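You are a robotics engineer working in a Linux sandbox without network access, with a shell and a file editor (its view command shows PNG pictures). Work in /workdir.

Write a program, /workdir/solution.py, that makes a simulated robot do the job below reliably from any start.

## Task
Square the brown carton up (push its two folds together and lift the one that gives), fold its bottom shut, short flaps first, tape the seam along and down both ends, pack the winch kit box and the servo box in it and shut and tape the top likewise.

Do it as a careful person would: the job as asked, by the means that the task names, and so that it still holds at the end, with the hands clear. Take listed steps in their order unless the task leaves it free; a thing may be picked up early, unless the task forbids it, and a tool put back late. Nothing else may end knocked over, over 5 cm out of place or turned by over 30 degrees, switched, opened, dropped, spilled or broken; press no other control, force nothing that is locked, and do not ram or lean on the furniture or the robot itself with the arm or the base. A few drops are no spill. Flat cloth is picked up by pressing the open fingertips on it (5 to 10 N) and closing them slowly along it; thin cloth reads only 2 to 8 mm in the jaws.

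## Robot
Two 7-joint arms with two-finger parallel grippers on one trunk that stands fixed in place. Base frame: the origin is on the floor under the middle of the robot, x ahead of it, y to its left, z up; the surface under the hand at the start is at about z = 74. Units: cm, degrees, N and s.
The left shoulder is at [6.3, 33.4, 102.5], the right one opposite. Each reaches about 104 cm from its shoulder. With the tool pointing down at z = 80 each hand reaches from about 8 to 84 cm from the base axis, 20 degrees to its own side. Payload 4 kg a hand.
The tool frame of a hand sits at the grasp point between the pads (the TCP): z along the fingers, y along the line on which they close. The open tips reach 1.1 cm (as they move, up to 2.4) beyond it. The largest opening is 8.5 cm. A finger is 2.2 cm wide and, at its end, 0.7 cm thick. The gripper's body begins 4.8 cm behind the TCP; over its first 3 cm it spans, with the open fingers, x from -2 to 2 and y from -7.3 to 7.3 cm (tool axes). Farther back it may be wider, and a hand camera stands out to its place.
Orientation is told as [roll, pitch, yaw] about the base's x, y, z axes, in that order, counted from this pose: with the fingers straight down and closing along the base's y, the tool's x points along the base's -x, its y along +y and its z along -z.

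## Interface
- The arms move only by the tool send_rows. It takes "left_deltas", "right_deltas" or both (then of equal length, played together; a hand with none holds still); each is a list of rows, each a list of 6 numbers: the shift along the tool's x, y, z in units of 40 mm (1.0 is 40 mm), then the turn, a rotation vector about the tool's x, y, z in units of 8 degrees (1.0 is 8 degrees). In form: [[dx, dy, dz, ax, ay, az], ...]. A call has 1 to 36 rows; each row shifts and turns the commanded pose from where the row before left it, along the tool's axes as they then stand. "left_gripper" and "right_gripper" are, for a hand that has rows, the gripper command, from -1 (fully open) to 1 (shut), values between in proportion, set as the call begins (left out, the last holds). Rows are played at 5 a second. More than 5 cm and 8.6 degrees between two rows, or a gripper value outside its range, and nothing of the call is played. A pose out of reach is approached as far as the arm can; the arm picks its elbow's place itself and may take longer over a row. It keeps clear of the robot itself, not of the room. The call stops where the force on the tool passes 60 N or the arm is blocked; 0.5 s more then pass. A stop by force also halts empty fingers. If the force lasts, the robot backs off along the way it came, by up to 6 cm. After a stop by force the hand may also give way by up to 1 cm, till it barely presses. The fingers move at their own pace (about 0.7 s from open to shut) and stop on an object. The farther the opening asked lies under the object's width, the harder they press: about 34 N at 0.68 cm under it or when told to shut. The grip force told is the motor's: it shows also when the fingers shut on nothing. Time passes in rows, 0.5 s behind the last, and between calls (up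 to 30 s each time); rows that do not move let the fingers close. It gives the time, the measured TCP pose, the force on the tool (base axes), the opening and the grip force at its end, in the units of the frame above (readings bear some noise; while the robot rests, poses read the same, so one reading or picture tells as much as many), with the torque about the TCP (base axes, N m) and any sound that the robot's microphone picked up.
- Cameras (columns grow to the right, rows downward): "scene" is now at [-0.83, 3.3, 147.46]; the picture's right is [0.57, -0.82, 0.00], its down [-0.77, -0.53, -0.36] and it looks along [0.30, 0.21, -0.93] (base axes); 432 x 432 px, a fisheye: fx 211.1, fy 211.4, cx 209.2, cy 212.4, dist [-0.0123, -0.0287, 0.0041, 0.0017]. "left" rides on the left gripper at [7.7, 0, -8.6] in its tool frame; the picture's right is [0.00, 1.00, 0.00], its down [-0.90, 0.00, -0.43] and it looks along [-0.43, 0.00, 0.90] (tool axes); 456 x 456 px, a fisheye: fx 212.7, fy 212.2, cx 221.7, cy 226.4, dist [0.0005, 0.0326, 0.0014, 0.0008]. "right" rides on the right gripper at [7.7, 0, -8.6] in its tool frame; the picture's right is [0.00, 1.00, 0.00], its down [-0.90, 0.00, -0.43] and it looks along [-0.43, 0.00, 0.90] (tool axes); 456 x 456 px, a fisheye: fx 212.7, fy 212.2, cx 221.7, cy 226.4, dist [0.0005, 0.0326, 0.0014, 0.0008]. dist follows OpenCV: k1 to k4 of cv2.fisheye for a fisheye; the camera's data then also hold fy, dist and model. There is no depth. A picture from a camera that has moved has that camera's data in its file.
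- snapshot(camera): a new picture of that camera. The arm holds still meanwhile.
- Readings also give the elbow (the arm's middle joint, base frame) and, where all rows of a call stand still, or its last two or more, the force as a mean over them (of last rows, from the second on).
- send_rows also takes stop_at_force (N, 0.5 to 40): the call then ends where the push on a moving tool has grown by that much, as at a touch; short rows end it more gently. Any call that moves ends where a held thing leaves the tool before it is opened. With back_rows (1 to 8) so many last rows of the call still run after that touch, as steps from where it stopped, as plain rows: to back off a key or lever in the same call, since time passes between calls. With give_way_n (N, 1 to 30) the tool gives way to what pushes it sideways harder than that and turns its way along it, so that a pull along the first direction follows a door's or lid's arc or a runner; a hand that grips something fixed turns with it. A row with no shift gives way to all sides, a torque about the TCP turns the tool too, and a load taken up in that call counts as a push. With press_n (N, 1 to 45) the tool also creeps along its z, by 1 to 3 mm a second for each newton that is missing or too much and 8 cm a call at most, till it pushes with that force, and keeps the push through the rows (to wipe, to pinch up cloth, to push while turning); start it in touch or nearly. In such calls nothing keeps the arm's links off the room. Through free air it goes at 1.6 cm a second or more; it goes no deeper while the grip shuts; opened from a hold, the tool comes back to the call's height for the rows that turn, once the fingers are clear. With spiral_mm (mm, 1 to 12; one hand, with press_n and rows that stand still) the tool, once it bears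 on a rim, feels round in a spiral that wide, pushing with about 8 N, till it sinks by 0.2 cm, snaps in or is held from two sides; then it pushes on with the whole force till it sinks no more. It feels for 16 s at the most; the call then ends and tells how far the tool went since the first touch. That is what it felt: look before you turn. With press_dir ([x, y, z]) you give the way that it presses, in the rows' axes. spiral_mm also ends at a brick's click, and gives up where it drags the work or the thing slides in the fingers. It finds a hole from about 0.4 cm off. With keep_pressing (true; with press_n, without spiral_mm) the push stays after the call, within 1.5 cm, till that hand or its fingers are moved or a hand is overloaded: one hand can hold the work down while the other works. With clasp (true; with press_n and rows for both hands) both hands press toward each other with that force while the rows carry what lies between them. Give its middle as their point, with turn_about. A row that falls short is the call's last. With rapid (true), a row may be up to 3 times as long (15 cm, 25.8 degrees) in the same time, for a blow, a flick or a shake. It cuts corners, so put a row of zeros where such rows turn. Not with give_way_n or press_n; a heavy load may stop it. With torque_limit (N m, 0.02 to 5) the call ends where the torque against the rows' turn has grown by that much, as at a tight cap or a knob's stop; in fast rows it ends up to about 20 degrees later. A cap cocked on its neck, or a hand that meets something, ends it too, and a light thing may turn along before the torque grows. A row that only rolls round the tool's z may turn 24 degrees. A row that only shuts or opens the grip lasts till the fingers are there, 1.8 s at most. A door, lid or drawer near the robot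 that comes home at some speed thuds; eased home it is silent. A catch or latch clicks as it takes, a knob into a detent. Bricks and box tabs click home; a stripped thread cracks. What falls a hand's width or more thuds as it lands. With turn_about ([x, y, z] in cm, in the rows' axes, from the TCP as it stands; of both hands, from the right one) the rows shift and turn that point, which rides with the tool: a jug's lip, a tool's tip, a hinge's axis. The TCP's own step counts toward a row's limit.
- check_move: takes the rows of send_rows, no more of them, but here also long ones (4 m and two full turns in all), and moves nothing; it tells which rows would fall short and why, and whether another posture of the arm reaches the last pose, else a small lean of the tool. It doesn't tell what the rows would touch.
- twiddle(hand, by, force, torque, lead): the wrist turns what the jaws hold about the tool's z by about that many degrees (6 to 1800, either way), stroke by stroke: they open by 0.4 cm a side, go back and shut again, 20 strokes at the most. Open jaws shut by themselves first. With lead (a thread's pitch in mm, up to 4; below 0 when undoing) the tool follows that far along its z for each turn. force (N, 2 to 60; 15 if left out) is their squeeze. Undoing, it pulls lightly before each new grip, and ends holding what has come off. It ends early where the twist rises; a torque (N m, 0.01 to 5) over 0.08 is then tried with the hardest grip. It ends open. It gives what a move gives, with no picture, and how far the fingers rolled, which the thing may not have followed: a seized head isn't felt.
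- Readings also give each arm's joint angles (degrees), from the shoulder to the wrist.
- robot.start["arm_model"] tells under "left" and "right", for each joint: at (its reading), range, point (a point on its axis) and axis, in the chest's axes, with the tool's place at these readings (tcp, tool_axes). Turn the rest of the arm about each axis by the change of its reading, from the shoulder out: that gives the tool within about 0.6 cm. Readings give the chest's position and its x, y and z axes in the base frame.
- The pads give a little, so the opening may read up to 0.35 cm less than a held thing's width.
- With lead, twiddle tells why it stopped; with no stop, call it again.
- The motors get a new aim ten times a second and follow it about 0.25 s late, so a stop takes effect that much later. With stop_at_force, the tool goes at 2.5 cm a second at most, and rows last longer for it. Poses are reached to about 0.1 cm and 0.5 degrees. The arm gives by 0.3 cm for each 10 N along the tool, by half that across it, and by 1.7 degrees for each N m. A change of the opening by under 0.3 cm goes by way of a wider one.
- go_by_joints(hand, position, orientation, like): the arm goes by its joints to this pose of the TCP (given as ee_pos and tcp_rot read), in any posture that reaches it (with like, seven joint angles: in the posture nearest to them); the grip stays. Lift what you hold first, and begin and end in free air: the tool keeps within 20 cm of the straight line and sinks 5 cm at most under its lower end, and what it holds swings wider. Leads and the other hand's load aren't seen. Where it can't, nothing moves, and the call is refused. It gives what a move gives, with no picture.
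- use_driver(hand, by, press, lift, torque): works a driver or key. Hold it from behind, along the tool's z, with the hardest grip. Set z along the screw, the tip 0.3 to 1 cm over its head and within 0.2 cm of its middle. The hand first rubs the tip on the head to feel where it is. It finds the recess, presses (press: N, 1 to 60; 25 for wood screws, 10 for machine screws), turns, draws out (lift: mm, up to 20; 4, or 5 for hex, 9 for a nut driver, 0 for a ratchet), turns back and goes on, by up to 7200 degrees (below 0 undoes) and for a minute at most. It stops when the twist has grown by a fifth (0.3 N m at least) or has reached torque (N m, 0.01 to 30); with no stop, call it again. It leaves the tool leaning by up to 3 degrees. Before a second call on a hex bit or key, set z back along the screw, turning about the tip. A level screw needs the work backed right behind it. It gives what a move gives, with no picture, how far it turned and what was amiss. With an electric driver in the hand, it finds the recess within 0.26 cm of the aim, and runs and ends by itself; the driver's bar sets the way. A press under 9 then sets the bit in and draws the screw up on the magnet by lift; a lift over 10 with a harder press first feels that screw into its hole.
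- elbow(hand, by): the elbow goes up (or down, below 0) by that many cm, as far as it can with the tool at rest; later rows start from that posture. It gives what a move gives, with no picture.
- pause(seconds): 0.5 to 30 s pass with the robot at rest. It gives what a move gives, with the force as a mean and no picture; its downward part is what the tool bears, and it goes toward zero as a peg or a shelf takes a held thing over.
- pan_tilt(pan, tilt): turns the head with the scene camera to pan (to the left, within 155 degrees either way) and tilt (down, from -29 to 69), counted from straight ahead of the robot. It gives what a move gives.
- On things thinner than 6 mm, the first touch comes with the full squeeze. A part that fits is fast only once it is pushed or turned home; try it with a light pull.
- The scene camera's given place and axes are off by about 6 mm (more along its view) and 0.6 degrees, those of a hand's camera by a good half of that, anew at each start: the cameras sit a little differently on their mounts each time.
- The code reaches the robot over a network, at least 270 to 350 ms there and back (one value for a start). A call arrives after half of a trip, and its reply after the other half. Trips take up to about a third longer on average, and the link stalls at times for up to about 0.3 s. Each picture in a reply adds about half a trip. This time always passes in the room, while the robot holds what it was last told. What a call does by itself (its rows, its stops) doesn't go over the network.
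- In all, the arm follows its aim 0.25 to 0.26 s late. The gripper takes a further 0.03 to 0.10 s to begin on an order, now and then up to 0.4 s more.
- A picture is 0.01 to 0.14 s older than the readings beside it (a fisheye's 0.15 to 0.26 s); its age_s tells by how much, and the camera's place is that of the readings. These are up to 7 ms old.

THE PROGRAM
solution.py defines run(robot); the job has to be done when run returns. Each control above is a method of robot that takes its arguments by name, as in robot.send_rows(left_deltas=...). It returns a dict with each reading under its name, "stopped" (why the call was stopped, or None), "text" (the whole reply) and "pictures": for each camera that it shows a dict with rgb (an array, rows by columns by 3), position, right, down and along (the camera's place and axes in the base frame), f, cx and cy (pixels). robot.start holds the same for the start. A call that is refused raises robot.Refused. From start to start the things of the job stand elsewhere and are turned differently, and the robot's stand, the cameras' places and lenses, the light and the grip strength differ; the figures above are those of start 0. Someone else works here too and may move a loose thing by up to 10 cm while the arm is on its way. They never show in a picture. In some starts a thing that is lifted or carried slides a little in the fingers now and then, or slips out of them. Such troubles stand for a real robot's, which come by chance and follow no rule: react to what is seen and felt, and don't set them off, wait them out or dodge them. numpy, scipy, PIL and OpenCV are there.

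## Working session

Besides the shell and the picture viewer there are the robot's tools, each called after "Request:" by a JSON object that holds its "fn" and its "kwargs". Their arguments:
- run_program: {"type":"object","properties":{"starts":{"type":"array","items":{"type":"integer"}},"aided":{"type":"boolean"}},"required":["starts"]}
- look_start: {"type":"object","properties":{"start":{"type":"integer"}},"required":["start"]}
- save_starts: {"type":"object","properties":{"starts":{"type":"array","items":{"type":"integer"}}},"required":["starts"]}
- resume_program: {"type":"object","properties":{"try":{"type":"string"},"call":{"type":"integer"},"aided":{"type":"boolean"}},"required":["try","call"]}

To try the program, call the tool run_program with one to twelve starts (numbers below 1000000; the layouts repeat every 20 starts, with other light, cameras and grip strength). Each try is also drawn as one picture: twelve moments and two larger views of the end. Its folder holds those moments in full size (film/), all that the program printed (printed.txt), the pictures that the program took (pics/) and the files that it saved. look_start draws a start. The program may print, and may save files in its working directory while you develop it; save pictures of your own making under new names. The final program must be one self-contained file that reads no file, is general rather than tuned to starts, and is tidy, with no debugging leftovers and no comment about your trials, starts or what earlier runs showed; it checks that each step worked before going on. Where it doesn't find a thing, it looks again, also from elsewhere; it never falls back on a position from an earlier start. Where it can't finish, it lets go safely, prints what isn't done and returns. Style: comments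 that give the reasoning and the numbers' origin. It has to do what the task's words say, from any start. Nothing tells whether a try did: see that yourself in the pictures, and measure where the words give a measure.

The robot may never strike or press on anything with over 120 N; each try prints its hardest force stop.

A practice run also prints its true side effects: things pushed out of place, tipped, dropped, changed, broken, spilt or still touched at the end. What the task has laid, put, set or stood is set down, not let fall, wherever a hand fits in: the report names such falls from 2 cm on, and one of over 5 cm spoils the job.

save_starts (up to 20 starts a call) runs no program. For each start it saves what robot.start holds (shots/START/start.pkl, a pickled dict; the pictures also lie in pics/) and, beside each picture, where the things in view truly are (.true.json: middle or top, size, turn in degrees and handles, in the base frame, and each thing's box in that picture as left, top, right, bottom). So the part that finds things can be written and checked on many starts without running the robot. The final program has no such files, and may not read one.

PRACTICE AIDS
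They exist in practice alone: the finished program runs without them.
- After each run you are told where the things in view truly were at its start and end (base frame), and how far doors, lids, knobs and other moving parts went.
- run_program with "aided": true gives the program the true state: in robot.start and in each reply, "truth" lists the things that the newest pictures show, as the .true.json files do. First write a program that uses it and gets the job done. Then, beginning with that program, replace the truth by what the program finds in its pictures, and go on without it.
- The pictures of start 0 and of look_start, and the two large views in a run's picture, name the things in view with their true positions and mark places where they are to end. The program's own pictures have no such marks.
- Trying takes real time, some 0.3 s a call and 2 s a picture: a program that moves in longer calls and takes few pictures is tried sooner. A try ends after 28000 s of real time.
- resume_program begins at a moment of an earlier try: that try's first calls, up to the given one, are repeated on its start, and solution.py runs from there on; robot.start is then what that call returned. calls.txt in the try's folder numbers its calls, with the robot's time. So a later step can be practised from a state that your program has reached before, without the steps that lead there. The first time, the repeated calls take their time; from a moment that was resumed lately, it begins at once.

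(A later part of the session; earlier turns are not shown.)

```bash
cd /workdir && cat src/p3_things.py src/p5_moves.py src/hook.py src/x_job.py rs.py lg.py bd.sh
```

```text
# ---------------------------------------------------------------- the things

# Colour classes of a pixel. HIDDEN is the robot itself or outside the picture.
HIDDEN, PLAIN, BRIGHT, SHADE, DARK, BROWN, RED, GREEN, BLUE, TEAL = range(10)


def evidence(votes):
    """What a pixel of each class says for a part being there; -1 unless votes names it."""
    table = np.full(10, -1.0, np.float32)
    for colour, vote in {HIDDEN: 0, **votes}.items():
        table[colour] = vote
    return table


def block(x, y, z):
    """The six faces of a block that spans these three ranges."""
    corners = np.array(list(itertools.product(x, y, z)), float)
    return list(corners[[[0, 1, 3, 2], [4, 5, 7, 6], [0, 1, 5, 4],
                         [2, 3, 7, 6], [0, 2, 6, 4], [1, 3, 7, 5]]])


class Place(namedtuple("Place", "x y yaw")):
    """Where a thing stands on the table, and the heading of its own x axis."""

    @property
    def along(self):
        return heading(self.yaw)

    @property
    def across(self):
        return heading(self.yaw + 90)

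    def point(self, along=0.0, across=0.0, up=0.0):
        return vec(self.x, self.y, TABLE + up) + self.along * along + self.across * across

    def turned_near(self, yaw):
        """The same place for a thing that looks alike after half a turn."""
        return self._replace(yaw=yaw + wrap(self.yaw - yaw, 180))

    def distance(self, other):
        return math.hypot(self.x - other.x, self.y - other.y)


# parts: (evidence, faces) pairs; a later part covers an earlier one. The faces are in the
# thing's own axes, with z from the table up. patch: the height and the width of its
# colour's patch, where a search sets out from. period: the turn that leaves it alike.
Shape = namedtuple("Shape", "name parts colour patch period glossy")

# The carton, measured between the middles of its 0.35 cm card.
LENGTH, WIDTH, DEPTH, FLAP, CARD = 22.3, 15.35, 10.1, 7.5, 0.35
CARD_EVIDENCE = evidence({BROWN: 1, DARK: 0, BRIGHT: -0.6, RED: 0, GREEN: 0, BLUE: 0})
TUBE = DEPTH / 2 + FLAP               # half its length with the flaps straight out


def carton_shape(faces, height):
    return Shape("carton", [(CARD_EVIDENCE, faces)], BROWN, (height, 20), 180, False)


def flat_carton():
    """Its x axis runs from fold to fold."""
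    half = (LENGTH + WIDTH) / 2 - CARD
    return carton_shape(block((-half, half), (-TUBE, TUBE), (0, 0.9)), 0.9)


def lying_carton(corner=90.0):
    """A tube on a long wall, x across that wall; corner is its inner angle at the +x edge."""
    lean = vec(-cos(corner), 0, sin(corner)) * WIDTH
    low = [vec(s * LENGTH / 2, 0, CARD / 2) for s in (1, -1)]
    ring = [low[0], low[0] + lean, low[1] + lean, low[1]]
    return carton_shape([np.array([a - Y * TUBE, a + Y * TUBE, b + Y * TUBE, b - Y * TUBE])
                         for a, b in zip(ring, ring[1:] + ring[:1])], WIDTH / 2)


def rim_height(on_flaps):
    """Height over the table of the top of a standing carton's walls."""
    return DEPTH + (FLAP if on_flaps else CARD)


def standing_carton(on_flaps, short=0.0, long=0.0):
    """x along the seam; the upper flaps are folded inward by short and long degrees."""
    rim, faces = rim_height(on_flaps), []
    for out, half, side, fold in ((X, LENGTH / 2, Y * WIDTH / 2, short),
                                  (Y, WIDTH / 2, X * LENGTH / 2, long)):
        for sign in (1, -1):
            foot = sign * out * (half + CARD / 2)
            hinge = foot + Z * rim
            tip = hinge + FLAP * (Z * cos(fold) - sign * out * sin(fold))
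            faces += [np.array([a - side, a + side, b + side, b - side])
                      for a, b in ((foot, hinge), (hinge, tip))]
    return carton_shape(faces, rim / 2 + 2)


def box_shape(name, colour, length, width, height):
    """A coloured box; a white strip takes up a third of its top. Its gloss may glare."""
    body = block((-length / 2, length / 2), (-width / 2, width / 2), (0, height))
    strip = block((-length / 2, length / 2), (-width / 2, -width / 6), (height, height))[-1:]
    return Shape(name, [(evidence({colour: 1, DARK: 0.5, SHADE: 0, BRIGHT: -0.1, TEAL: 0}), body),
                        (evidence({BRIGHT: 0.5, PLAIN: -0.1, SHADE: -0.5}), strip)],
                 colour, (0.7 * height, width), 360, True)


Box = namedtuple("Box", "length width height shape")
WINCH = Box(12.0, 5.5, 4.4, box_shape("winch kit box", GREEN, 12.0, 5.5, 4.4))
SERVO = Box(7.5, 5.0, 3.6, box_shape("servo box", BLUE, 7.5, 5.0, 3.6))

# The tape gun, lying on its side: x from the handle to the roller, measured from its middle.
HUB = vec(3.65, 0.9, 5.5)
GUN = Shape("tape gun",
            [(evidence({RED: 1, DARK: 0, BRIGHT: -0.5, BROWN: -0.5}),
              block((-15.35, -2.6), (-2.8, -0.6), (1.4, 4.4))),
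             (evidence({RED: 1, DARK: 0, BRIGHT: -0.3}),
              [np.array([HUB + 3.8 * heading(a) for a in range(0, 360, 20)])])],
            RED, (4.5, 16), 360, False)


# ------------------------------------------------- poses at the carton and gun

TIP = vec(0, 0, 2.4)                  # the end of the shut fingers, in tool axes
TIP_EDGE = vec(-1.1, 0, 2.4)          # its edge on the side away from the camera
FOLD = 18.5                           # from the flat carton's middle to a fold
SEAM_YAW = 12.0                       # the gun's handle then passes inside the right shoulder


def outward(place, hand, walls):
    """The way from the carton's middle to this hand's one of its long or short walls."""
    way = place.across if walls == "long" else place.along
    return way if way[1] * SIDE[hand] > 0 else -way


def flap_pose(hinge, inward, angle, radius, lean, clear=0.0):
    """Shut fingertips on the outside of a flap that is folded inward by angle."""
    along, out = Z * cos(angle) + inward * sin(angle), Z * sin(angle) - inward * cos(angle)
    R = leaning(inward, lean)
    return putting(hinge + along * radius + out * (CARD / 2 + clear + 1.1 * abs(R[:, 0] @ out)),
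                   R, TIP)


class Opening:
    """Both hands' poses while the flat tube opens and its short walls rise by an angle.

    way runs from the fold that gives to the backed one. The backing finger draws the tube
    9 cm along as it opens, so that its middle stays where it is.
    """

    GAP, LEAN = 4.5, 25.0

    def __init__(self, fold, way):
        self.fold, self.way = fold, way

    def foot(self, angle):
        return self.fold - self.way * np.interp(angle, [20, 110], [0, 9])

    def backing(self, angle):
        """Leaning by 7 degrees, the finger touches the lower layer only and leaves the upper one
        free to rise; later it leans out of the overhanging wall's way."""
        lean = np.interp(angle, [70, 110], [7, 40])
        out = np.interp(angle, [45, 90, 115], [0, 0.35, 1])
        return putting(self.foot(angle) + self.way * out + Z * (0.1 + 2.2 * sin(lean)),
                       leaning(-self.way, lean), TIP_EDGE)

    def lifting(self, angle):
        """Half-open fingers astride the rising fold: the outer one pushes the short wall and the
        inner one bears on the top wall, so the fold cannot slip out from between them."""
        way = self.way
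        crease = (self.foot(angle) - 22 * way + Z * CARD / 2
                  + WIDTH * (Z * sin(angle) - way * cos(angle)))
        below, slope = self.GAP * sin(self.LEAN) - CARD / 2, max(angle, 90 - self.LEAN)
        pad_end = crease - Z * below + way * (below * cos(slope) - CARD / 2) / sin(slope)
        # Short of square, a push on the top wall would lock the tube; beyond, it opens it.
        play = np.interp(angle, [85, 112], [0.5, -0.15])
        R = frame(way * sin(self.LEAN) - Z * cos(self.LEAN), X - way * way[0])
        outer = -np.sign(R[:, 1] @ way) * self.GAP / 2
        return putting(pad_end + play * Z, R, vec(0, outer, tip_length(self.GAP)))


def clasp_pose(middle, out, half, axis, roll):
    """Half-open fingertips on a wall; the camera is rolled about axis from straight up.

    With the camera up or down the hand slants 22 degrees, to stay clear of what lies on the
    table. With the camera sideways it has to be level, or only one finger would touch.
    """
    slant = np.interp(roll, [20, 80, 100, 160], [22, 0, 0, -22])
    R = rot(axis, roll) @ frame(-out, Z) @ rot(Y, -slant)
    return putting(middle + out * (half + 1.1 * abs(sin(slant))), R, Z * tip_length(CLASP_GAP))


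CLASP_GAP = 5.0                       # wide enough for the two tips to steady the carton

# The gun is held at the head of its handle, near its centre of weight, with the hand leaning
# 17 degrees so that the camera clears the roll. All in the gun's own axes.
GRASP = vec(-4.8, -1.7, 3.6)
GRIP = DOWN @ rot(Y, 17) @ rot(Z, 180)
ROLLER, ROLLER_RADIUS = vec(14.1, -5.05, 2.9), 1.2
HANDLE = 2.2


def gun_pose(roller, axes):
    """The hand's pose that puts the gun's roller at this point, the gun's axes as given."""
    return Pose(roller - axes @ (ROLLER - GRASP), axes @ GRIP)


class Seam:
    """Poses of the upright gun over a shut carton; s runs along the seam, away from the robot."""

    def __init__(self, place, top):
        self.along, self.across, self.middle = place.along, place.across, place.point(up=top)

    def pose(self, s, up, slope):
        """The roller at s and up from the top; the gun points down by slope degrees."""
        axes = rot(self.across, slope) @ np.column_stack([self.along, Z, -self.across])
        return gun_pose(self.middle + self.along * s + Z * up, axes)

    def roller(self, pose):
        way = pose.p + pose.R @ GRIP.T @ (ROLLER - GRASP) - self.middle
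        return way @ self.along, way[2]


def carry_poses(gun, seam):
    """From the grasp to the gun hanging upright over the seam.

    Pointing down, the wrist runs out of travel high up, unless it is drawn in as it rises.
    Laid over from the right, the handle passes in front of the trunk.
    """
    grasp = Pose(gun.point(*GRASP), rot(Z, gun.yaw) @ GRIP)
    high = at_height(seam.middle, TABLE + 32)
    return [grasp, shifted(grasp, 8 * Z), Pose(vec(36, grasp.p[1] + 3, TABLE + 28), grasp.R),
            gun_pose(high + vec(8.5, -14, 0), rot(Z, -25)),
            seam.pose(4, high[2] - seam.middle[2], 90)]


def outline(place, half_along, half_across):
    return np.array([place.point(a * half_along, b * half_across)[:2]
                     for a, b in ((1, 1), (1, -1), (-1, -1), (-1, 1))], np.float32)


def glide(start, goal, count):
    """Places from start to goal, both included."""
    return [Place(*place) for place in np.linspace(start, goal, count)]


# ======================= DEV HOOK =======================
import pickle, time as _time, traceback, base64
np.set_printoptions(precision=2, suppress=True, linewidth=200)
def log(*a): print(*a, file=open('log.txt', 'a'))
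class Spy:
    def __init__(s, r, n0=0):
        s._r = r; s.start = r.start; s.Refused = r.Refused; s.n = n0; s.last = r.start; s.tag = ''; s.truth = {}; s.seen = {}; s.verbose = True
        if 'arm_model' not in s.start: s.start = dict(s.start); s.start.update(ARM0)
    def __getattr__(s, name):
        f = getattr(s._r, name)
        def g(**k):
            try: r = f(**k)
            except s.Refused as e: log('REFUSED', name, e); raise
            s.n += 1
            if 'left_ee_pos' in r: s.last = r
            if name == 'snapshot':
                tr = r.get('truth'); tr = tr['things'] if isinstance(tr, dict) else tr
                T = {t['name']: t for t in tr or []}; s.truth.update(T); s.seen = T
                pic = r['pictures'][k['camera']]
                if k['camera'] == 'scene': log(f'  #{s.n} look', truth_line({a: b for a, b in T.items() if a.startswith('brown')}))
                pickle.dump(dict(pic=pic, truth=T, cam=k['camera'], tag=s.tag, reading={a: b for a, b in s.last.items() if a.startswith(('left_', 'right_', 'time'))}), open(f"v{s.n:03d}_{s.tag}_{k['camera']}.pkl", 'wb'))
            elif s.verbose:
                hs = [h for h in BOTH if h + '_deltas' in k or k.get('hand') == h]
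                o = ' '.join(f'{a}={b}' for a, b in k.items() if a in ('press_n', 'stop_at_force', 'clasp', 'keep_pressing'))
                t = f"  #{s.n} {r.get('time_s', 0):.0f}s {name[:4]}{len(k.get(hs[0] + '_deltas', [])) if hs else ''} {o}"
                for h in hs:
                    t += f" {h[0].upper()}{np.round(r[h + '_ee_pos'], 1).tolist()} F{r[h + '_wrist_force']} g{r[h + '_finger_gap']} q{np.round(r[h + '_joint angles']).astype(int).tolist()}".replace(', ', ',')
                ex = [l for l in r.get('text', '').split('\n') if l.strip() and not l.startswith(('left_', 'right_', 'time_s', 'chest', 'head', 'truth', 'left joints', 'right joints', 'stops so far'))]
                log(t, ('!! ' + ' | '.join(ex)[:230]) if ex else '')
            return r
        return g
def truth_line(T):
    s = ''
    for n, t in sorted(T.items()):
        if 'now' in t and n.startswith('brown') and abs(t['now']) > 2: s += n.replace('brown carton ', '').replace(' flap', '').replace('bottom', 'B').replace('top', 'T').replace(' wall', 'W').replace(' ', '') + f"={t['now']:.0f} "
    for n in ('brown carton', 'red tape gun', 'winch kit box', 'servo box'):
        if n in T: t = T[n]; s += f"| {n[:3]} {t['centre']} y{t['yaw']:.0f} t{t['tilt']} "
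    return s
ARM0={'arm_model': {'left': {'at': [0.3, 34.49, -42.75, 70.79, 22.79, 83.01, 139.45], 'range': [[-175.0, 175.0], [-126.0, 126.0], [-175.0, 175.0], [2.0, 145.0], [-175.0, 175.0], [-117.0, 117.0], [-175.0, 175.0]], 'point': [[6.0, 33.0, -12.84], [6.0, 33.54, 0.0], [17.92, 34.11, 17.34], [29.47, 33.58, 34.92], [44.84, 19.67, 32.64], [52.82, 12.83, 31.35], [52.81, 12.81, 14.6]], 'axis': [[0.0, 0.0, -1.0], [0.0053, 1.0, 0.0], [0.5663, -0.003, 0.8242], [0.5634, 0.7313, -0.3844], [0.7544, -0.645, -0.1215], [0.6498, 0.7601, 0.0], [0.0001, -0.0001, -1.0]], 'slides': [False, False, False, False, False, False, False], 'tcp': [52.81, 12.81, 0.4], 'tool_axes': [[-1.0, -0.0004, -0.0001], [-0.0004, 1.0, -0.0001], [0.0001, -0.0001, -1.0]]}, 'right': {'at': [-39.38, 32.76, -79.32, 84.62, 32.15, 88.76, 141.26], 'range': [[-175.0, 175.0], [-126.0, 126.0], [-175.0, 175.0], [2.0, 145.0], [-175.0, 175.0], [-117.0, 117.0], [-175.0, 175.0]], 'point': [[6.0, -33.0, -12.84], [5.66, -33.42, 0.0], [14.05, -41.13, 17.69], [22.52, -47.93, 35.72], [38.44, -34.46, 35.63], [46.69, -27.82, 35.41], [46.7, -27.8, 18.66]], 'axis': [[0.0, 0.0, 1.0], [0.6344, 0.773, 0.0], [-0.4182, 0.3433, -0.841], [-0.5212, 0.6675, 0.5317], [-0.7799, -0.6256, 0.0209], [-0.6257, 0.78, -0.0003], [-0.0008, -0.0002, 1.0]], 'slides': [False, False, False, False, False, False, False], 'tcp': [46.71, -27.8, 4.46], 'tool_axes': [[-1.0, 0.0, -0.0008], [0.0, 1.0, 0.0002], [0.0008, 0.0002, -1.0]]}}, 'chest position': [0.0, -0.01, 102.48]}
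import sys as _sys, types as _types
_m = _sys.modules['sol'] = _types.ModuleType('sol')
for _c in (Pose, Place, Shape, Box): _c.__module__ = 'sol'; setattr(_m, _c.__name__, _c)
STATE = None
FIRST, LAST = 0, 99
def run(robot):
    r = Spy(robot)
    job = Job.__new__(Job)
    if STATE:
        st = pickle.loads(base64.b64decode(STATE)); r.n = st['n']
        job.hands = Hands(r); job.eyes = Eyes.__new__(Eyes); job.eyes.hands = job.hands
        job.__dict__.update(st['job']); job.eyes.error, job.eyes.table = st['eyes']; job.hands.loaded = st['loaded']
    else: job.__init__(r)
    find = job.find
    def spy_find(shape, guess, least, sight=None):
        sight = sight or job.eyes.look(); t0 = _time.time()
        p, q = sight.fit(shape, guess) if guess else (None, 0)
        if q < least: log('  search', shape.name, round(q, 2)); p, q = sight.search(shape)
        log(f'  SEE#{r.n} {shape.name} {p.x:.2f},{p.y:.2f},{p.yaw:.1f} q{q:.2f} t{_time.time()-t0:.1f}  TRUE', truth_line(r.seen))
        if q < least: raise Trouble(f"the {shape.name} is not seen as it should be")
        return p.turned_near(guess.yaw) if guess and shape.period == 180 else p
    job.find = spy_find
    steps = job.steps()
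    for i, (name, step) in enumerate(steps):
        if not FIRST <= i <= LAST: continue
        r.tag = f's{i:02d}'
        pickle.dump(dict(n=r.n, job={k: v for k, v in job.__dict__.items() if k not in ('hands', 'eyes', 'find') and not callable(v)}, eyes=(job.eyes.error, job.eyes.table), loaded=job.hands.loaded), open(f'state{i:02d}.pkl', 'wb'))
        log(f'== {i} {name} call {r.n} t={r.last.get("time_s", 0):.0f}')
        try:
            job.attempt(step) if hasattr(job, 'attempt') else step()
        except Exception as e:
            log('FAILED', name, repr(e)); 
            if not isinstance(e, Trouble): log(traceback.format_exc())
            for c in Eyes.CAMERAS: job.hands.picture(c)
            log(truth_line(r.truth)); return
    log(f'== END t={r.last.get("time_s", 0):.0f}', truth_line(r.truth))
#!/usr/bin/env python3
"""rs.py [rundir step] [last]: builds solution.py (dev), resuming at a step"""
import sys,glob,base64,re,subprocess
a=sys.argv[1:]; x=open('/workdir/src/x_job.py').read()
if len(a)>=2:
    d=glob.glob(f'/workdir/runs/{a[0]}*')[0]; raw=open(f'{d}/state{int(a[1]):02d}.pkl','rb').read()
    x=x.replace('STATE = None',f'STATE = {base64.b64encode(raw)!r}').replace('FIRST, LAST = 0, 99',f'FIRST, LAST = {a[1]}, {a[2] if len(a)>2 else 99}')
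    print(d,[l for l in open(d+'/log.txt') if l.startswith(f'== {int(a[1])} ')])
elif a: x=x.replace('FIRST, LAST = 0, 99',f'FIRST, LAST = 0, {a[0]}')
open('/workdir/tmp/x_run.py','w').write(x); subprocess.run(['/workdir/bd.sh','tmp/x_run.py'])
#!/usr/bin/env python3
"""lg.py run[_start] [steps a-b] [-v]: log digest"""
import sys,glob,re
a=[x for x in sys.argv[1:] if x!='-v']; v='-v' in sys.argv
lo,hi=(map(int,(a[1].split('-')*2)[:2]) if len(a)>1 else (0,99))
for d in sorted(glob.glob(f'/workdir/runs/{a[0]}*')):
    if '_start' in a[0] and not d.endswith(a[0]): continue
    print('#####',d[14:]); st=0
    for l in open(d+'/log.txt'):
        l=l.rstrip(); m=re.match(r'== (\d+)',l)
        if m: st=int(m[1])
        if not(lo<=st<=hi) and not l.startswith('FAILED'): continue
        if l.startswith('  #'):
            if not v: continue
            l=re.sub(r'!! stopped: stopped in row (\d+) of (\d+)[^|]*?(grew|changed)[^|]*',r'!T\1/\2',l).replace('stop_at_force','saf').replace('press_n','pr')
        if 'SEE' in l:
            k=l.split()[1][:3]; head,t=l.split('TRUE'); parts=t.split('|')
            l=head+(parts[0] if k=='car' else '')+''.join(p for p in parts[1:] if p.strip().startswith({'car':'bro','tap':'red'}.get(k,k)))
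        print(l[:250])
#!/bin/bash
cd /workdir; cat src/p[0-9]*.py src/hook.py "$@" > solution.py && python3 -c "import ast;ast.parse(open('solution.py').read())"
```

```bash
cd /workdir && cat src/p4_vision.py; cat src/x_break.py; cat sheet.py; ls dev tmp | head -120
```

```text
# -------------------------------------------------------------------- vision

def colour_classes(rgb, table):
    """Classes by hue, saturation and brightness, all relative to the table's own colour."""
    hue, saturation, value = cv2.split(cv2.cvtColor(rgb / table.astype(np.float32),
                                                    cv2.COLOR_RGB2HSV))
    classes = np.select([value < 0.42, value < 0.72, value < 1.13], [DARK, SHADE, PLAIN], BRIGHT)
    burnt = rgb[..., :2].min(axis=2) > 250
    classes[burnt] = BRIGHT
    # The table's saturation stays under 0.1. Card has 0.42, so its edge lies at half of
    # that, but it pales where the picture is burnt out. In the dark, noise looks like colour.
    floor = np.where(value < 0.42, 0.3, 0.14) + (value < 0.14)
    card = np.where(burnt, 0.09, floor + 0.07)
    for colour, low, high, least in ((RED, -25, 17, floor), (BROWN, 17, 68, card),
                                     (GREEN, 68, 162, floor), (TEAL, 162, 192, floor),
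                                     (BLUE, 192, 270, floor)):
        classes[(saturation > least) & ((hue - low) % 360 < high - low)] = colour
    return classes.astype(np.uint8)


class View:
    """A fisheye picture, with the robot's own parts masked out."""

    def __init__(self, camera, picture, balls):
        self.camera, self.rgb = camera, picture["rgb"]
        self.position = vec(*picture["position"])
        self.axes = np.array([picture[name] for name in ("right", "down", "along")], float)
        self.focal, self.centre = vec(picture["f"], picture["fy"]), vec(picture["cx"], picture["cy"])
        self.bend = np.r_[picture["dist"][::-1], 1.0]
        self.table = None
        self.clear = np.zeros(self.rgb.shape[:2], np.uint8)
        middle = self.rgb.shape[0] // 2
        cv2.circle(self.clear, (middle, middle), int(1.03 * middle), 1, -1)
        if camera != "scene":
            self.clear[self.own_fingers()] = 0
        for centre, radius in balls:
            way = centre - self.position
            distance = np.linalg.norm(way)
            if distance > 2.5 * radius and way @ self.axes[2] > 0.2 * distance:
                size = 1.15 * self.focal[0] * math.asin(radius / distance)
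                cv2.circle(self.clear, tuple(map(int, self.project(centre))), int(size), 0, -1)

    def own_fingers(self):
        """The black fingers: the dark, colourless patch that rises from the lower edge."""
        smooth = cv2.blur(self.rgb, (3, 3)).astype(int)
        height, width = smooth.shape[:2]
        base = smooth[-40:-10, width // 2 - 60:width // 2 + 60].max(axis=2)
        dark = (smooth.max(axis=2) < 35 + 2.2 * np.median(base)) & (np.ptp(smooth, axis=2) < 20)
        dark[:height // 2] = False
        _, labels = cv2.connectedComponents(dark.astype(np.uint8))
        fingers = dark & (labels == labels[-25, width // 2])
        return cv2.dilate(fingers.astype(np.uint8), np.ones((7, 7), np.uint8)) > 0

    def project(self, points):
        local = (points - self.position) @ self.axes.T
        off = np.hypot(local[..., 0], local[..., 1]) + 1e-9
        angle = np.arctan2(off, local[..., 2])
        angle = angle * np.where(angle < 1.3, np.polyval(self.bend, angle ** 2), 2)
        return self.centre + self.focal * local[..., :2] * (angle / off)[..., None]

    def sample(self, points):
        """Colours at a grid of points in the room, and which of them are in clear view."""
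        pixels = self.project(points).astype(np.float32)
        return (cv2.remap(self.rgb, pixels, None, cv2.INTER_LINEAR),
                cv2.remap(self.clear, pixels, None, cv2.INTER_NEAREST) > 0)

    def classes(self, points):
        rgb, clear = self.sample(points)
        return colour_classes(rgb, self.table) * clear

    def table_colour(self):
        """The usual colour of what is bright and nearly grey in the middle of the table."""
        rgb, clear = self.sample(level_grid((36, 66), (-55, 35), TABLE, 1.0))
        rgb = rgb[clear].astype(float)
        grey = rgb[(rgb.max(axis=1) > 80) & (np.ptp(rgb, axis=1) < 0.22 * rgb.max(axis=1))]
        return np.median(grey, axis=0) if len(grey) > 100 else vec(190, 190, 190)


def level_grid(xs, ys, z, step):
    x, y = np.meshgrid(np.arange(*xs, step), np.arange(*ys, step), indexing="ij")
    return np.dstack([x, y, np.full(x.shape, z)])


class Window:
    """The part of a view around a thing, redrawn as a pinhole picture so edges are straight."""

    SIZE = 280

    def __init__(self, view, shape, place):
        corners = np.vstack([face for _, faces in shape.parts for face in faces])
        middle = place.point(up=corners[:, 2].max() / 2)
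        radius = np.linalg.norm(corners - Z * corners[:, 2].max() / 2, axis=1).max() + 6
        self.view, self.distance = view, np.linalg.norm(middle - view.position)
        self.axes = frame(middle - view.position, view.axes[0]).T
        half = math.tan(min(math.asin(min(radius / self.distance, 1)), 1.0))
        self.focal = self.SIZE / 2 / half
        steps = (np.arange(self.SIZE) - self.SIZE / 2) / self.focal
        rays = np.dstack([*np.meshgrid(steps, steps), np.ones((self.SIZE, self.SIZE))])
        self.classes = view.classes(view.position + rays @ self.axes)
        # A blur of 0.25 cm lets views that disagree a little settle on their mean.
        blur = 0.25 * self.focal / self.distance
        self.votes = [cv2.GaussianBlur(votes[self.classes], (0, 0), blur)
                      for votes, _ in shape.parts]
        self.cell = (self.distance / self.focal) ** 2

    def trust(self, shape):
        """A mounting error grows with the distance; gloss glares when seen from straight above."""
        slant = math.degrees(math.acos(-self.axes[2, 2]))
        glare = np.interp(slant, [20, 33], [0.03, 1]) if shape.glossy else 1
        return glare * (0.4 if self.view.table.min() > 250 else 1) / (self.distance + 15) ** 2

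    def outline(self, shape, pose):
        """Which part of the shape each pixel would show; 0 for none."""
        image = np.zeros((self.SIZE, self.SIZE), np.uint8)
        R, shift = self.axes @ pose.R, self.axes @ (pose.p - self.view.position)
        for number, (_, faces) in enumerate(shape.parts, 1):
            local = np.array(faces) @ R.T + shift
            pixels = self.SIZE / 2 + self.focal * local[..., :2] / np.maximum(local[..., 2:], 1)
            for face in np.rint(16 * pixels).astype(np.int32):
                cv2.fillConvexPoly(image, face, number, cv2.LINE_8, 4)
        return image

    def score(self, shape, pose):
        """The evidence inside the outline, in square cm."""
        image = self.outline(shape, pose)
        return self.cell * sum(float(np.vdot(votes, (image == number).astype(np.float32)))
                               for number, votes in enumerate(self.votes, 1))

    def seen(self, shape, pose):
        """The area of the outline that is in clear view."""
        return self.cell * np.count_nonzero(self.outline(shape, pose) * self.classes)


def standing_at(place):
    return Pose(place.point(), rot(Z, place.yaw))


def climb(score, start, steps, fineness):
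    """The values near start with the best score."""
    start, steps = vec(*start), vec(*steps)
    simplex = np.vstack([np.zeros(len(start)), np.eye(len(start))])
    best = minimize(lambda u: -score(start + u * steps), simplex[0], method="Nelder-Mead",
                    options={"initial_simplex": simplex, "xatol": fineness, "fatol": math.inf})
    return start + best.x * steps


def mounting_error(view, tool):
    """How far a hand's camera sits from its given place, in tool axes.

    The outline of the open fingertips is known (2.2 by 0.7 cm; their rounded end shows 0.9
    beyond the TCP), so the error is the shift that lays this outline on the edge from black to bright.
    """
    corners = np.array([[1.1, 4.95, 0.1], [1.1, 4.95, 0.9], [1.1, 4.25, 0.9],
                        [-1.1, 4.25, 0.9], [-1.1, 4.25, -1.8]])
    sides = np.array([np.linspace(a, b, 8)[1:-1] for a, b in zip(corners, corners[1:])])
    sides = np.vstack([sides, (sides * [1, -1, 1])[:, ::-1]])
    light = cv2.GaussianBlur(view.rgb.max(axis=2).astype(np.float32), (0, 0), 1.2)

    def contrast(error):
        pixels = view.project((sides - error) @ tool.R.T + tool.p)
        out = (pixels[:, -1:] - pixels[:, :1])[..., ::-1] * [-1, 1]
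        out *= 2 / np.linalg.norm(out, axis=-1, keepdims=True)
        outside, inside = (cv2.remap(light, spots.astype(np.float32), None, cv2.INTER_LINEAR)
                           for spots in (pixels + out, pixels - out))
        return np.mean(outside - inside)

    coarse = max(itertools.product(np.arange(-0.9, 1, 0.2), repeat=3), key=contrast)
    return climb(contrast, coarse, (0.1, 0.1, 0.1), 0.1)


class Sight:
    """Fits the outlines of known shapes to a few views of one moment."""

    def __init__(self, views):
        self.views = views

    def windows(self, shape, place):
        windows = [Window(view, shape, place) for view in self.views]
        return [(window, window.trust(shape)) for window in windows]

    @staticmethod
    def score(windows, shape, place):
        pose = standing_at(place)
        return sum(weight * window.score(shape, pose) for window, weight in windows)

    def fit(self, shape, guess, turns=(0,)):
        """The place near the guess, and the share of the outline that agrees (up to 1)."""
        def score(place):
            return self.score(windows, shape, Place(*place))

        windows = self.windows(shape, guess)
        starts = [guess._replace(yaw=guess.yaw + turn) for turn in turns]
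        place = Place(*max((climb(score, start, (2.5, 2.5, 12), 0.1) for start in starts), key=score))
        if place.distance(guess) > 2:
            windows = self.windows(shape, place)
        place = Place(*climb(score, place, (0.6, 0.6, 2), 0.03))
        seen = sum(weight * window.seen(shape, standing_at(place)) for window, weight in windows)
        return place, score(place) / max(seen, 1e-9)

    def search(self, shape):
        """Fits the shape, turned every way, at the largest patch of its colour on the table."""
        height, size = shape.patch
        grid = level_grid((16, 84), (-84, 48), TABLE + height, 0.5)
        votes = 0.0
        for view in self.views:
            classes = view.classes(grid)
            near = 1 / (np.linalg.norm(grid - view.position, axis=2) + 40) ** 2
            votes += near * np.select([classes == shape.colour, classes == HIDDEN], [1, 0], -0.2)
        density = cv2.GaussianBlur(votes, (0, 0), 0.7 * size)
        x, y, _ = grid[np.unravel_index(density.argmax(), density.shape)]
        return self.fit(shape, Place(x, y, 0.0), range(0, shape.period, 30))

    def best_angle(self, shape_at, place, angles):
        """Of a family of shapes, the angle that fits best at this place."""
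        windows = self.windows(shape_at(angles[0]), place)
        return max(angles, key=lambda angle: self.score(windows, shape_at(angle), place))

    def table_edge(self):
        """How far ahead the table begins: the floor before it is much darker than its top."""
        view = self.views[0]
        grid = level_grid((8, 48), (-30, 10), TABLE, 0.5)
        rgb, clear = view.sample(grid)
        lit = ((rgb / view.table).max(axis=2) > 0.7) & clear
        share = lit.sum(axis=1) / np.maximum(clear.sum(axis=1), 1)
        return grid[np.flatnonzero(share < 0.5).max(initial=0), 0, 0]


def robot_balls(hands, camera):
    """Balls that cover the arms, save the camera's own hand."""
    balls = []
    for hand in BOTH:
        tool, points, _ = hands.arm[hand].forward(hands.joints(hand))
        chain = [points[1], points[3], points[5], tool.p - 12 * tool.R[:, 2]]
        if hand == camera:
            chain.pop()
        else:
            spread = 1 + hands.gap(hand) / 2
            balls += [(tool.p + tool.R @ offset, radius) for offset, radius in (
                (vec(7.7, 0, -9.5), 3.5), (vec(0, 3.5, -6), 4), (vec(0, -3.5, -6), 4),
                (vec(0, spread, -1.5), 2.6), (vec(0, -spread, -1.5), 2.6),
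                (vec(0, spread - 0.5, 1), 1.8), (vec(0, 0.5 - spread, 1), 1.8))]
        balls += [(a + (b - a) * u, 5.3) for a, b in zip(chain, chain[1:])
                  for u in np.linspace(0, 1, 10)]
    return balls


class Eyes:
    """The three cameras, each with the correction of its mounting and its colour cast."""

    CAMERAS = ("scene",) + BOTH

    def __init__(self, hands):
        self.hands = hands
        self.error = {hand: mounting_error(View(hand, hands.reading["pictures"][hand], []),
                                           hands.pose(hand)) for hand in BOTH}
        self.error["scene"] = np.zeros(3)
        self.table = {}

    def view(self, camera):
        view = View(camera, self.hands.picture(camera), robot_balls(self.hands, camera))
        axes = self.hands.pose(camera).R if camera in BOTH else np.eye(3)
        view.position += axes @ self.error[camera]
        if camera not in self.table:
            self.table[camera] = view.table_colour()
        view.table = self.table[camera]
        return view

    def look(self, *cameras):
        return Sight([self.view(camera) for camera in cameras or self.CAMERAS])

    def align_scene(self, sight, shape, place):
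        """The scene camera is the less exact one: shift it till it agrees with the hands'."""
        scene, *others = sight.views
        (near, good), (far, fair) = (Sight(views).fit(shape, place) for views in (others, [scene]))
        if min(good, fair) > 0.6 and near.distance(far) < 3:
            self.error["scene"] += near.point() - far.point()
            scene.position += near.point() - far.point()
def run(robot):
    r=Spy(robot); r.verbose=False; h=Hands(r); way=Y; fold=vec(43.45,5.6,TABLE)
    def ang():
        h.picture('scene'); t=r.seen; return [t[k]['now'] for k in ('brown carton left wall','brown carton right wall') if k in t][:1], 180-t['brown carton back wall']['now'], t.get('brown carton',{}).get('centre')
    for ll,lz,rl,rz in ((7,.45,-2,.25),(7,.2,-2,.25),(4,.1,-2,.25),(7,.45,7,.87),(7,.2,7,.55),(7,.2,7,1.05),(7,.2,7,.87),(4,.1,7,.87),(4,.1,7,.7),(4,.1,-8,.3)):
        back=putting(fold+lz*Z,leaning(-way,ll),TIP_EDGE); push=putting(fold-way*38.5+rz*Z,leaning(way,rl),TIP_EDGE)
        h.move({LEFT:shifted(back,way+Z),RIGHT:shifted(push,Z-way)},step=1); h.move({LEFT:[shifted(back,way),back],RIGHT:push},step=.4); h.move({LEFT:back,RIGHT:push})
        e=lambda k:(h.pose(k).p+h.pose(k).R@TIP_EDGE)[2]-TABLE
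        z0=(e(LEFT),e(RIGHT)); fz=h.force(LEFT)[2]
        h.shift({RIGHT:5*way},step=.3,stop_at_force=4); a0=ang()
        here=h.aim[RIGHT]; h.press(RIGHT,[here]*6,way,25); a1=ang()
        here=h.aim[RIGHT]; h.press(RIGHT,between(here,shifted(here,.25*Z),.06),way,25); a2=ang()
        log('T',(ll,lz,rl,rz),np.round(z0,2),fz,'|',round(a0[1],1),round(a1[1],1),round(a2[1],1),a2[2],np.round([e(LEFT),e(RIGHT)],2),h.force(LEFT),h.force(RIGHT))
        h.shift({RIGHT:-2.5*way},step=.4)
        if a2[1]>6: break
import sys,pickle,numpy as np,cv2
from PIL import Image
out,scale,cols=sys.argv[1],float(sys.argv[2]),int(sys.argv[3]); ims=[]
for f in sys.argv[4:]:
    d=pickle.load(open(f,'rb')); im=(d['pic'] if 'pic' in d else d)['rgb']; s=int(440*scale)
    im=cv2.resize(im,(s,s),interpolation=cv2.INTER_AREA if scale<1 else cv2.INTER_CUBIC)
    cv2.putText(im,f.replace('runs/','').replace('start','').replace('.pkl',''),(2,11),0,.4,(255,255,0),1); ims.append(im)
while len(ims)%cols: ims.append(ims[0]*0)
Image.fromarray(np.vstack([np.hstack(ims[i:i+cols]) for i in range(0,len(ims),cols)])).save(out)
dev:
base.py
close.py
e1.py
e10.py
e11.py
e12.py
e13.py
e14.py
e15.py
e16.py
e17.py
e18.py
e19.py
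e2.py
e20.py
e21.py
e22.py
e23.py
e24.py
e25.py
e26.py
e27.py
e28.py
e29.py
e3.py
e4.py
e5.py
e6.py
e7.py
e8.py
e9.py
flap.py
gun.py
kin.py
lay.py
nw.py
sq.py
turn.py
vis.py

tmp:
a.png
all_left.png
all_right.png
all_scene.png
b.png
k1.py
k10.py
k2.py
k3.py
k3a.txt
k3b.txt
k3c.txt
k4.py
k5.py
k6.py
k7.py
k8.py
k9.py
l.py
lay.png
m.png
o.py
o2.py
t1.py
t2.py
t3.py
t4.py
w.py
x_run.py
```

```bash
cd /workdir && ./lg.py 053_start12 3-7 -v | cut -c1-260; cat dev/e16.py; cat dev/flap.py; ls runs | tail -20
```

```text
##### 053_start12
== 3 square the carton up call 23 t=57
  #24 60s go_b0  L[43.4,6.9,93.6] F[0.1,-0.2,-0.3] g0.03 q[35,24,6,99,-10,55,-114]
  #25 62s send3  L[43.5,6.8,93.6] F[-1.3,-0.4,0.2] g0.03 q[35,24,6,98,-10,55,-114] R[43.3,-34.6,93.6] F[0.4,0.2,-0.2] g0.02 q[-21,18,-25,109,11,55,-100]
  #26 look backW=178
  SEE#28 carton 43.35,-12.84,90.3 q0.95 t0.2   backW=178  bro [43.4, -5.5, 74.2] y-90 t0 
  #29 65s send4  L[43.4,8.2,79.0] F[0.1,0.0,0.7] g0.03 q[31,37,2,109,-15,31,-106] R[43.5,-34.7,79.1] F[0.0,0.2,-0.1] g0.02 q[-14,34,-18,119,24,31,-112]
  #30 68s send7 saf=6 L[43.4,8.0,76.7] F[0.7,-0.7,-0.1] g0.03 q[31,40,2,110,-16,28,-105] R[43.5,-34.3,76.8] F[0.5,0.8,0.3] g0.02 q[-11,37,-15,120,26,26,-114]
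  #31 69s send3  L[43.5,6.9,76.7] F[0.3,0.7,0.8] g0.03 q[32,41,2,108,-16,28,-106] R[43.4,-34.6,76.7] F[-0.4,-0.3,-0.3] g0.02 q[-12,38,-15,120,26,26,-113]
  #32 72s send17 saf=4 R[43.5,-32.3,76.7] F[0.8,-0.5,-1.3] g0.02 q[-8,37,-14,120,25,26,-116] !! stopped in row 10 (right hand): the force on the tool changed by as much as was asked; the commanded pose now lies on the row's line, as far along as the 
  #33 75s send10 pr=28 R[43.3,-30.6,79.1] F[0.1,-24.1,1.5] g0.02 q[-4,34,-14,118,22,31,-118]
  #34 look backW=178 leftW=2 rightW=2 | bro [43.4, -3.8, 74.9] y-90 t4
  #35 79s send14 pr=8 R[43.5,-31.3,82.6] F[-0.9,-6.4,0.4] g0.02 q[-8,30,-18,117,19,37,-113]
  #36 look backW=178 leftW=2 rightW=2 | bro [43.4, -4.7, 75.9] y-90 t9
  #37 82s send6  R[43.6,-33.6,80.0] F[-0.1,0.0,0.3] g0.02 q[-11,33,-16,118,20,32,-110]
  #38 85s send14  R[43.2,-31.9,83.7] F[-0.3,-0.1,1.2] g4.51 q[-58,51,-64,114,29,43,-17]
  #39 look backW=178 | bro [43.4, -5.4, 74.2] y-90 t0
  #40 88s send7  R[43.6,-31.8,77.6] F[0.1,0.3,0.7] g4.51 q[-53,56,-55,116,34,35,-18]
  #41 91s send17 saf=4 R[43.5,-29.9,77.7] F[-0.3,-1.3,0.3] g4.51 q[-50,55,-54,117,34,33,-20] !! stopped in row 10 (right hand): the force on the tool changed by as much as was asked; the commanded pose now lies on the row's line, as far along as the 
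  #42 95s send18 pr=9 R[43.5,-29.0,82.1] F[0.7,-7.2,-0.2] g4.61 q[-51,50,-59,116,29,38,-20]
  #43 look backW=178 leftW=2 rightW=2 | bro [43.5, -4.6, 75.5] y-90 t7
  #44 104s send36 saf=25 L[43.6,-0.6,76.7] F[0.9,3.9,-1.2] g0.03 q[-11,60,-45,115,-26,4,-76] R[43.4,-19.5,89.7] F[0.1,-3.4,2.4] g4.68 q[-43,41,-66,114,19,41,-28]
  #45 look backW=56 leftW=124 rightW=124 | bro [43.4, -15.7, 75.3] y-90 t6
  #46 107s send8  L[43.4,3.1,78.1] F[1.0,0.2,-0.3] g0.03 q[-15,57,-45,117,-26,8,-75] R[43.3,-17.6,88.6] F[-0.5,-0.1,1.1] g4.54 q[-39,42,-64,115,20,38,-30]
  #47 109s send4  L[43.0,12.7,90.3] F[0.8,-0.6,-0.7] g0.03 q[-11,26,-30,114,-19,38,-91]
  #48 look backW=56 leftW=124 rightW=124 | bro [43.4, -15.1, 74.2] y-90 t0
  #49 113s send17 saf=12 R[43.5,-15.5,86.2] F[1.2,0.7,1.2] g4.54 q[-33,43,-60,116,23,33,-34] !! stopped in row 15 (right hand): the force on the tool changed by as much as was asked; the commanded pose now lies on the row's line, as far along as the 
  #50 look backW=45 leftW=135 rightW=135 | bro [43.4, -14.2, 74.2] y-90 t0
  #51 119s send23  R[43.4,-23.1,91.2] F[-0.5,-0.1,-0.3] g4.54 q[-49,40,-68,112,18,46,-24]
  #52 look backW=85 leftW=95 rightW=95 | bro [43.3, -14.2, 74.2] y-90 t0
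  #53 122s send5  L[43.0,14.7,100.0] F[1.1,-0.4,-0.7] g0.03 q[-16,16,-30,105,-20,57,-92] R[43.2,-25.1,100.0] F[-0.6,0.0,-0.3] g4.54 q[-58,35,-78,104,12,62,-20]
  #54 125s send13  L[42.9,10.0,108.0] F[0.8,1.2,-0.4] g0.03 q[-22,14,-33,101,-36,65,-85] R[43.1,-38.0,107.8] F[-0.2,-0.7,0.8] g4.54 q[-69,31,-56,87,-13,86,-74]
  #55 look backW=93 leftW=87 rightW=87 | bro [43.3, -14.2, 74.2] y-90 t0
  SEE#57 carton 43.16,-14.35,91.1 q0.94 t0.2   backW=93 leftW=87 rightW=87 
== 4 stand the carton up call 57 t=125
  #58 138s go_b0  R[43.5,-31.5,101.0] F[0.3,-0.4,-0.5] g4.54 q[-70,55,-61,99,-20,72,115]
  #59 148s go_b0  L[42.9,2.8,101.0] F[0.0,0.1,-0.4] g0.03 q[-8,30,-13,120,101,-63,-35]
  #60 150s send1  L[42.8,2.8,101.1] F[-0.4,0.3,-0.4] g5.0 q[-8,29,-13,120,102,-63,-35] R[43.5,-31.4,100.9] F[0.2,-0.1,-0.7] g5.01 q[-70,55,-61,99,-19,72,114]
  #61 look backW=93 leftW=87 rightW=87
  SEE#63 carton 43.14,-14.54,90.9 q0.97 t0.1   backW=93 leftW=87 rightW=87 
  #64 154s send8  L[42.8,3.0,83.5] F[-1.0,-0.5,-0.4] g5.0 q[-7,56,-12,122,90,-58,-3] R[43.6,-31.6,83.7] F[0.0,0.4,-0.1] g5.01 q[-66,73,-51,100,-10,60,125]
  #65 157s send14 saf=2.5 L[42.9,-0.6,83.4] F[0.6,-0.3,-1.1] g5.0 q[-3,57,-14,120,86,-56,-3] R[43.4,-28.0,83.3] F[-0.2,-0.6,0.0] g5.01 q[-64,74,-52,104,-10,53,125] !! stopped in row 11 (left hand): the force on the tool changed by as much as was aske
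  #66 158s send4 clasp=True pr=8 L[43.0,-0.7,83.4] F[-1.0,8.4,0.7] g5.06 q[-3,57,-14,120,86,-55,-3] R[43.6,-28.0,83.3] F[0.2,-8.5,1.8] g5.06 q[-64,74,-52,104,-10,53,125]
  #67 167s send36 clasp=True pr=8 L[43.9,-0.6,86.7] F[-1.8,8.5,5.8] g5.11 q[-10,71,-18,114,91,-74,-86] R[44.3,-27.4,86.6] F[0.4,-10.1,6.2] g5.12 q[-54,76,-32,97,-38,76,61]
  #68 168s send5  L[43.6,-0.5,86.4] F[0.2,-0.4,-0.8] g5.0 q[-10,71,-18,115,91,-73,-86] R[44.2,-27.4,86.3] F[-0.3,-0.2,0.1] g5.0 q[-54,77,-32,97,-37,77,60] !! stopped in row 3 (right hand): the held thing left the tool; the commanded pose is now the m
  #69 170s send5  L[43.8,2.6,86.7] F[-0.1,0.7,-0.6] g5.0 q[-13,71,-16,115,95,-75,-87] R[44.4,-30.6,86.4] F[0.2,0.2,0.4] g5.0 q[-56,76,-31,93,-36,81,59]
  #70 172s send8  L[43.5,5.4,105.1] F[0.4,0.4,0.8] g5.0 q[-19,42,-19,121,97,-80,-110] R[44.3,-33.6,104.9] F[0.3,-1.2,0.2] g5.0 q[-61,55,-36,95,-43,94,45]
  #71 184s go_b0  L[43.0,10.0,108.0] F[0.0,0.4,-0.5] g5.0 q[-16,12,-25,101,142,-66,97]
  #72 187s send14  L[43.1,9.9,108.0] F[0.2,0.3,0.0] g5.0 q[-16,13,-25,100,142,-66,96] R[43.1,-37.9,108.2] F[-0.2,1.0,0.1] g5.0 q[-43,21,-13,88,-29,93,-56]
  #73 look backW=90 leftW=90 rightW=90 | bro [35.7, -14.1, 86.6] y-89 t90
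  SEE#75 carton 43.31,-13.78,92.3 q0.94 t0.2   backW=90 leftW=90 rightW=90  bro [35.7, -14.1, 86.6] y-89 t90 
== 5 fold the bottom's short flaps call 75 t=187
  #76 205s go_b0  L[42.7,2.4,108.1] F[0.8,-0.2,0.0] g5.0 q[-17,34,-80,85,-155,-71,27]
  #77 207s send3  L[42.6,2.4,108.1] F[-0.2,0.4,0.3] g0.0 q[-17,34,-80,85,-155,-71,27] R[43.8,-30.2,108.2] F[0.4,-0.1,0.0] g0.02 q[-25,12,-16,90,-17,82,-76]
  #78 look backW=90 leftW=90 rightW=90 | bro [35.7, -14.1, 86.6] y-89 t90
  SEE#80 carton 43.25,-13.84,92.7 q0.93 t0.2   backW=90 leftW=90 rightW=90  bro [35.7, -14.1, 86.6] y-89 t90 
  #81 210s send5  L[42.8,2.4,98.9] F[0.2,-0.2,0.6] g0.0 q[-16,39,-75,97,-149,-57,24] R[44.2,-29.8,99.0] F[0.1,0.4,-0.3] g0.02 q[-25,17,-18,101,-16,66,-73]
  #82 219s send34 saf=14 L[42.8,-5.7,89.4] F[-0.9,-2.8,2.3] g0.0 q[14,48,-57,85,-139,-64,12] R[43.5,-21.8,89.1] F[-0.4,2.2,2.5] g0.02 q[2,22,-13,111,0,45,-102]
  #83 222s send10  L[43.0,-7.4,94.8] F[0.6,0.7,-0.1] g0.0 q[3,45,-66,90,-143,-54,15] R[43.4,-20.2,94.7] F[0.1,0.5,-0.2] g0.02 q[-14,19,-22,109,-16,53,-86]
  #84 224s send5  L[42.6,-4.3,105.0] F[-0.7,-0.2,-0.5] g0.0 q[-4,38,-74,83,-150,-67,20] R[43.5,-23.3,104.9] F[-0.2,0.9,0.1] g0.02 q[-18,12,-20,97,-16,73,-85]
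  #85 240s go_b0  L[43.0,10.0,108.0] F[0.3,-0.3,0.8] g0.0 q[-31,16,-45,100,148,-62,91]
  #86 242s send4  L[43.0,10.0,108.0] F[-0.4,-0.1,0.7] g0.0 q[-31,16,-45,100,148,-63,91] R[43.4,-38.1,108.2] F[0.0,-0.8,0.8] g0.02 q[-44,22,-14,87,-29,93,-56]
  #87 look backW=92 leftB=79 leftW=88 rightB=85 rightW=88 | bro [35.5, -13.4, 86.6] y-89 t90
  SEE#89 carton 43.17,-13.29,91.5 q0.92 t0.2   backW=92 leftB=79 leftW=88 rightB=85 rightW=88  bro [35.5, -13.4, 86.6] y-89 t90 
== 6 turn the seam toward the robot call 89 t=242
  #90 246s send7  R[35.3,-13.4,108.1] F[-0.3,-0.4,-0.2] g5.58 q[18,7,-18,93,2,80,-125]
  #91 look backW=92 leftB=79 leftW=88 rightB=85 rightW=88 | bro [35.5, -13.4, 86.6] y-89 t90
  SEE#93 carton 43.45,-13.35,91.2 q0.91 t0.2   backW=92 leftB=79 leftW=88 rightB=85 rightW=88  bro [35.5, -13.4, 86.6] y-89 t90 
  #94 249s send2  R[35.4,-13.4,101.8] F[-0.1,-0.5,1.0] g5.58 q[18,9,-18,102,3,69,-125]
  #95 253s send12 saf=4 R[35.5,-13.4,96.2] F[0.0,0.5,-0.5] g5.58 q[19,13,-18,109,4,58,-126]
  #96 254s send1  R[35.5,-13.4,96.2] F[-0.5,0.2,-0.3] g0.36 q[19,13,-18,109,4,58,-126]
  #97 261s send30  R[44.6,-21.5,96.2] F[0.7,0.3,0.1] g0.36 q[-6,21,-30,100,12,62,-16]
  #98 262s send1  R[44.6,-21.5,96.2] F[-0.2,0.0,-0.3] g3.98 q[-6,21,-30,100,12,62,-16]
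  #99 264s send4  R[44.5,-21.5,105.0] F[0.3,0.6,0.3] g3.98 q[-7,16,-30,90,8,77,-13]
  #100 268s send15  L[43.0,10.1,107.9] F[0.3,-0.3,-1.1] g0.0 q[-30,16,-45,100,149,-63,91] R[43.2,-37.9,107.8] F[-0.2,-0.4,0.8] g3.98 q[-39,21,-7,88,-30,94,-54]
  #101 look backW=93 leftB=79 leftW=87 rightB=85 rightW=87 | bro [44.6, -21.6, 86.6] y12 t90
  SEE#103 carton 43.00,-13.90,11.7 q0.94 t0.2   backW=93 leftB=79 leftW=87 rightB=85 rightW=87  bro [44.6, -21.6, 86.6] y12 t90 
== END t=268 backW=93 leftB=79 leftW=87 rightB=85 rightW=87 | bro [44.6, -21.6, 86.6] y12 t90 | red [48.0, -48.9, 76.9] y14 t0 | win [37.9, 28.0, 76.2] y30 t0 | ser [63.9, 11.1, 75.8] y85 t0
def run(robot):
    b=Bot(robot)
    ef=rot(Z,-5)@X; el=np.cross(Z,ef)
    c=V(44.85,-12.7,91.35); S={'left':1,'right':-1}
    P=lambda h,f,cl=0:flap_pose(c+S[h]*el*11.15,-S[h]*el,f,5.5,np.interp(f,[100,150,165],[20,8,3]),clear=cl)
    def go(f0,f1,**k): b.play({h:[P(h,f) for f in np.linspace(f0,f1,16)] for h in S},**k)
    go(0,60)
    for f in (145,152,160,168):
        go(60,f); b.show(); state(b); go(f,60); state(b)
def flap_pose(H,inward,f,r,lean=20,clear=0):
    a=math.radians(f); u=Z*math.cos(a)+inward*math.sin(a); n=-inward*math.cos(a)+Z*math.sin(a)
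    R=tilt(inward,lean)
    return H+u*r+n*(.18+clear+1.1*abs(R[:,0]@n))-R[:,2]*2.4,R
046_start12
047_start0
047_start1
047_start10
047_start13
047_start15
047_start18
047_start3
047_start6
048_start11
049_start11
050_start0
050_start12
050_start15
050_start4
051_start12
051_start15
052_start12
053_start12
054_start12
```

```bash
cd /workdir && grep '^T' runs/054_start12/log.txt | cut -c1-220; cat runs/053_start12/calls.txt | tail -5; ls runs/053_start12 | head -30
```

```text
T (7, 0.45, -2, 0.25) [0.47 0.27] 0.1 | 2.0 2.0 2.0 None [0.39 0.39] [-0.6 21.4  3.3] [  0.6 -23.3  -1.4]
T (7, 0.2, -2, 0.25) [0.25 0.25] 2.5 | 2.0 2.0 2.9 None [0.22 0.54] [ 0.4 20.9  4.6] [  0.6 -23.8   0. ]
T (4, 0.1, -2, 0.25) [0.25 0.27] 0.5 | 2.0 2.0 2.5 None [0.16 0.53] [ 0.3 21.   2.9] [ -0.4 -22.9   0.2]
T (7, 0.45, 7, 0.87) [0.34 0.89] 0.4 | 2.0 2.0 3.0 None [0.31 1.15] [ 0.  21.3  4.3] [ -0.6 -22.7   0.3]
T (7, 0.2, 7, 0.55) [0.27 0.49] 1.5 | 2.0 2.0 2.0 None [0.22 0.75] [-0.2 20.9  4.4] [  0.1 -23.1  -0.7]
T (7, 0.2, 7, 1.05) [0.24 0.99] -0.1 | 2.0 2.1 3.2 None [0.2  1.24] [-0.5 21.8  5.4] [ -0.8 -23.9   1. ]
T (7, 0.2, 7, 0.87) [0.27 0.88] 3.0 | 2.0 2.3 3.2 None [0.23 1.11] [ 1.  21.3  4.2] [ -0.3 -23.8   0. ]
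T (4, 0.1, 7, 0.87) [0.14 0.84] -0.1 | 2.0 2.0 3.0 None [0.1 1.1] [ 0.3 20.5  4.5] [  0.3 -24.    0.3]
T (4, 0.1, 7, 0.7) [0.14 0.77] 2.4 | 2.0 2.1 3.1 None [0.14 1.14] [ 0.1 21.2  4.8] [ -0.2 -23.1   0.6]
T (4, 0.1, -8, 0.3) [0.13 0.31] 4.0 | 2.0 2.0 2.6 None [0.1  0.47] [-0.2 20.5  4.2] [ -0.2 -23.2   1.1]
99 264.1 s send_rows
100 268.0 s send_rows
101 268.3 s snapshot
102 268.8 s snapshot
103 269.4 s snapshot
calls.txt
film
film.png
log.txt
pics
printed.txt
solution.py
state03.pkl
state04.pkl
state05.pkl
state06.pkl
v026_s03_scene.pkl
v027_s03_left.pkl
v028_s03_right.pkl
v034_s03_scene.pkl
v036_s03_scene.pkl
v039_s03_scene.pkl
v043_s03_scene.pkl
v045_s03_scene.pkl
v048_s03_scene.pkl
v050_s03_scene.pkl
v052_s03_scene.pkl
v055_s03_scene.pkl
v056_s03_left.pkl
v057_s03_right.pkl
v061_s04_scene.pkl
v062_s04_left.pkl
v063_s04_right.pkl
v073_s04_scene.pkl
v074_s04_left.pkl
```

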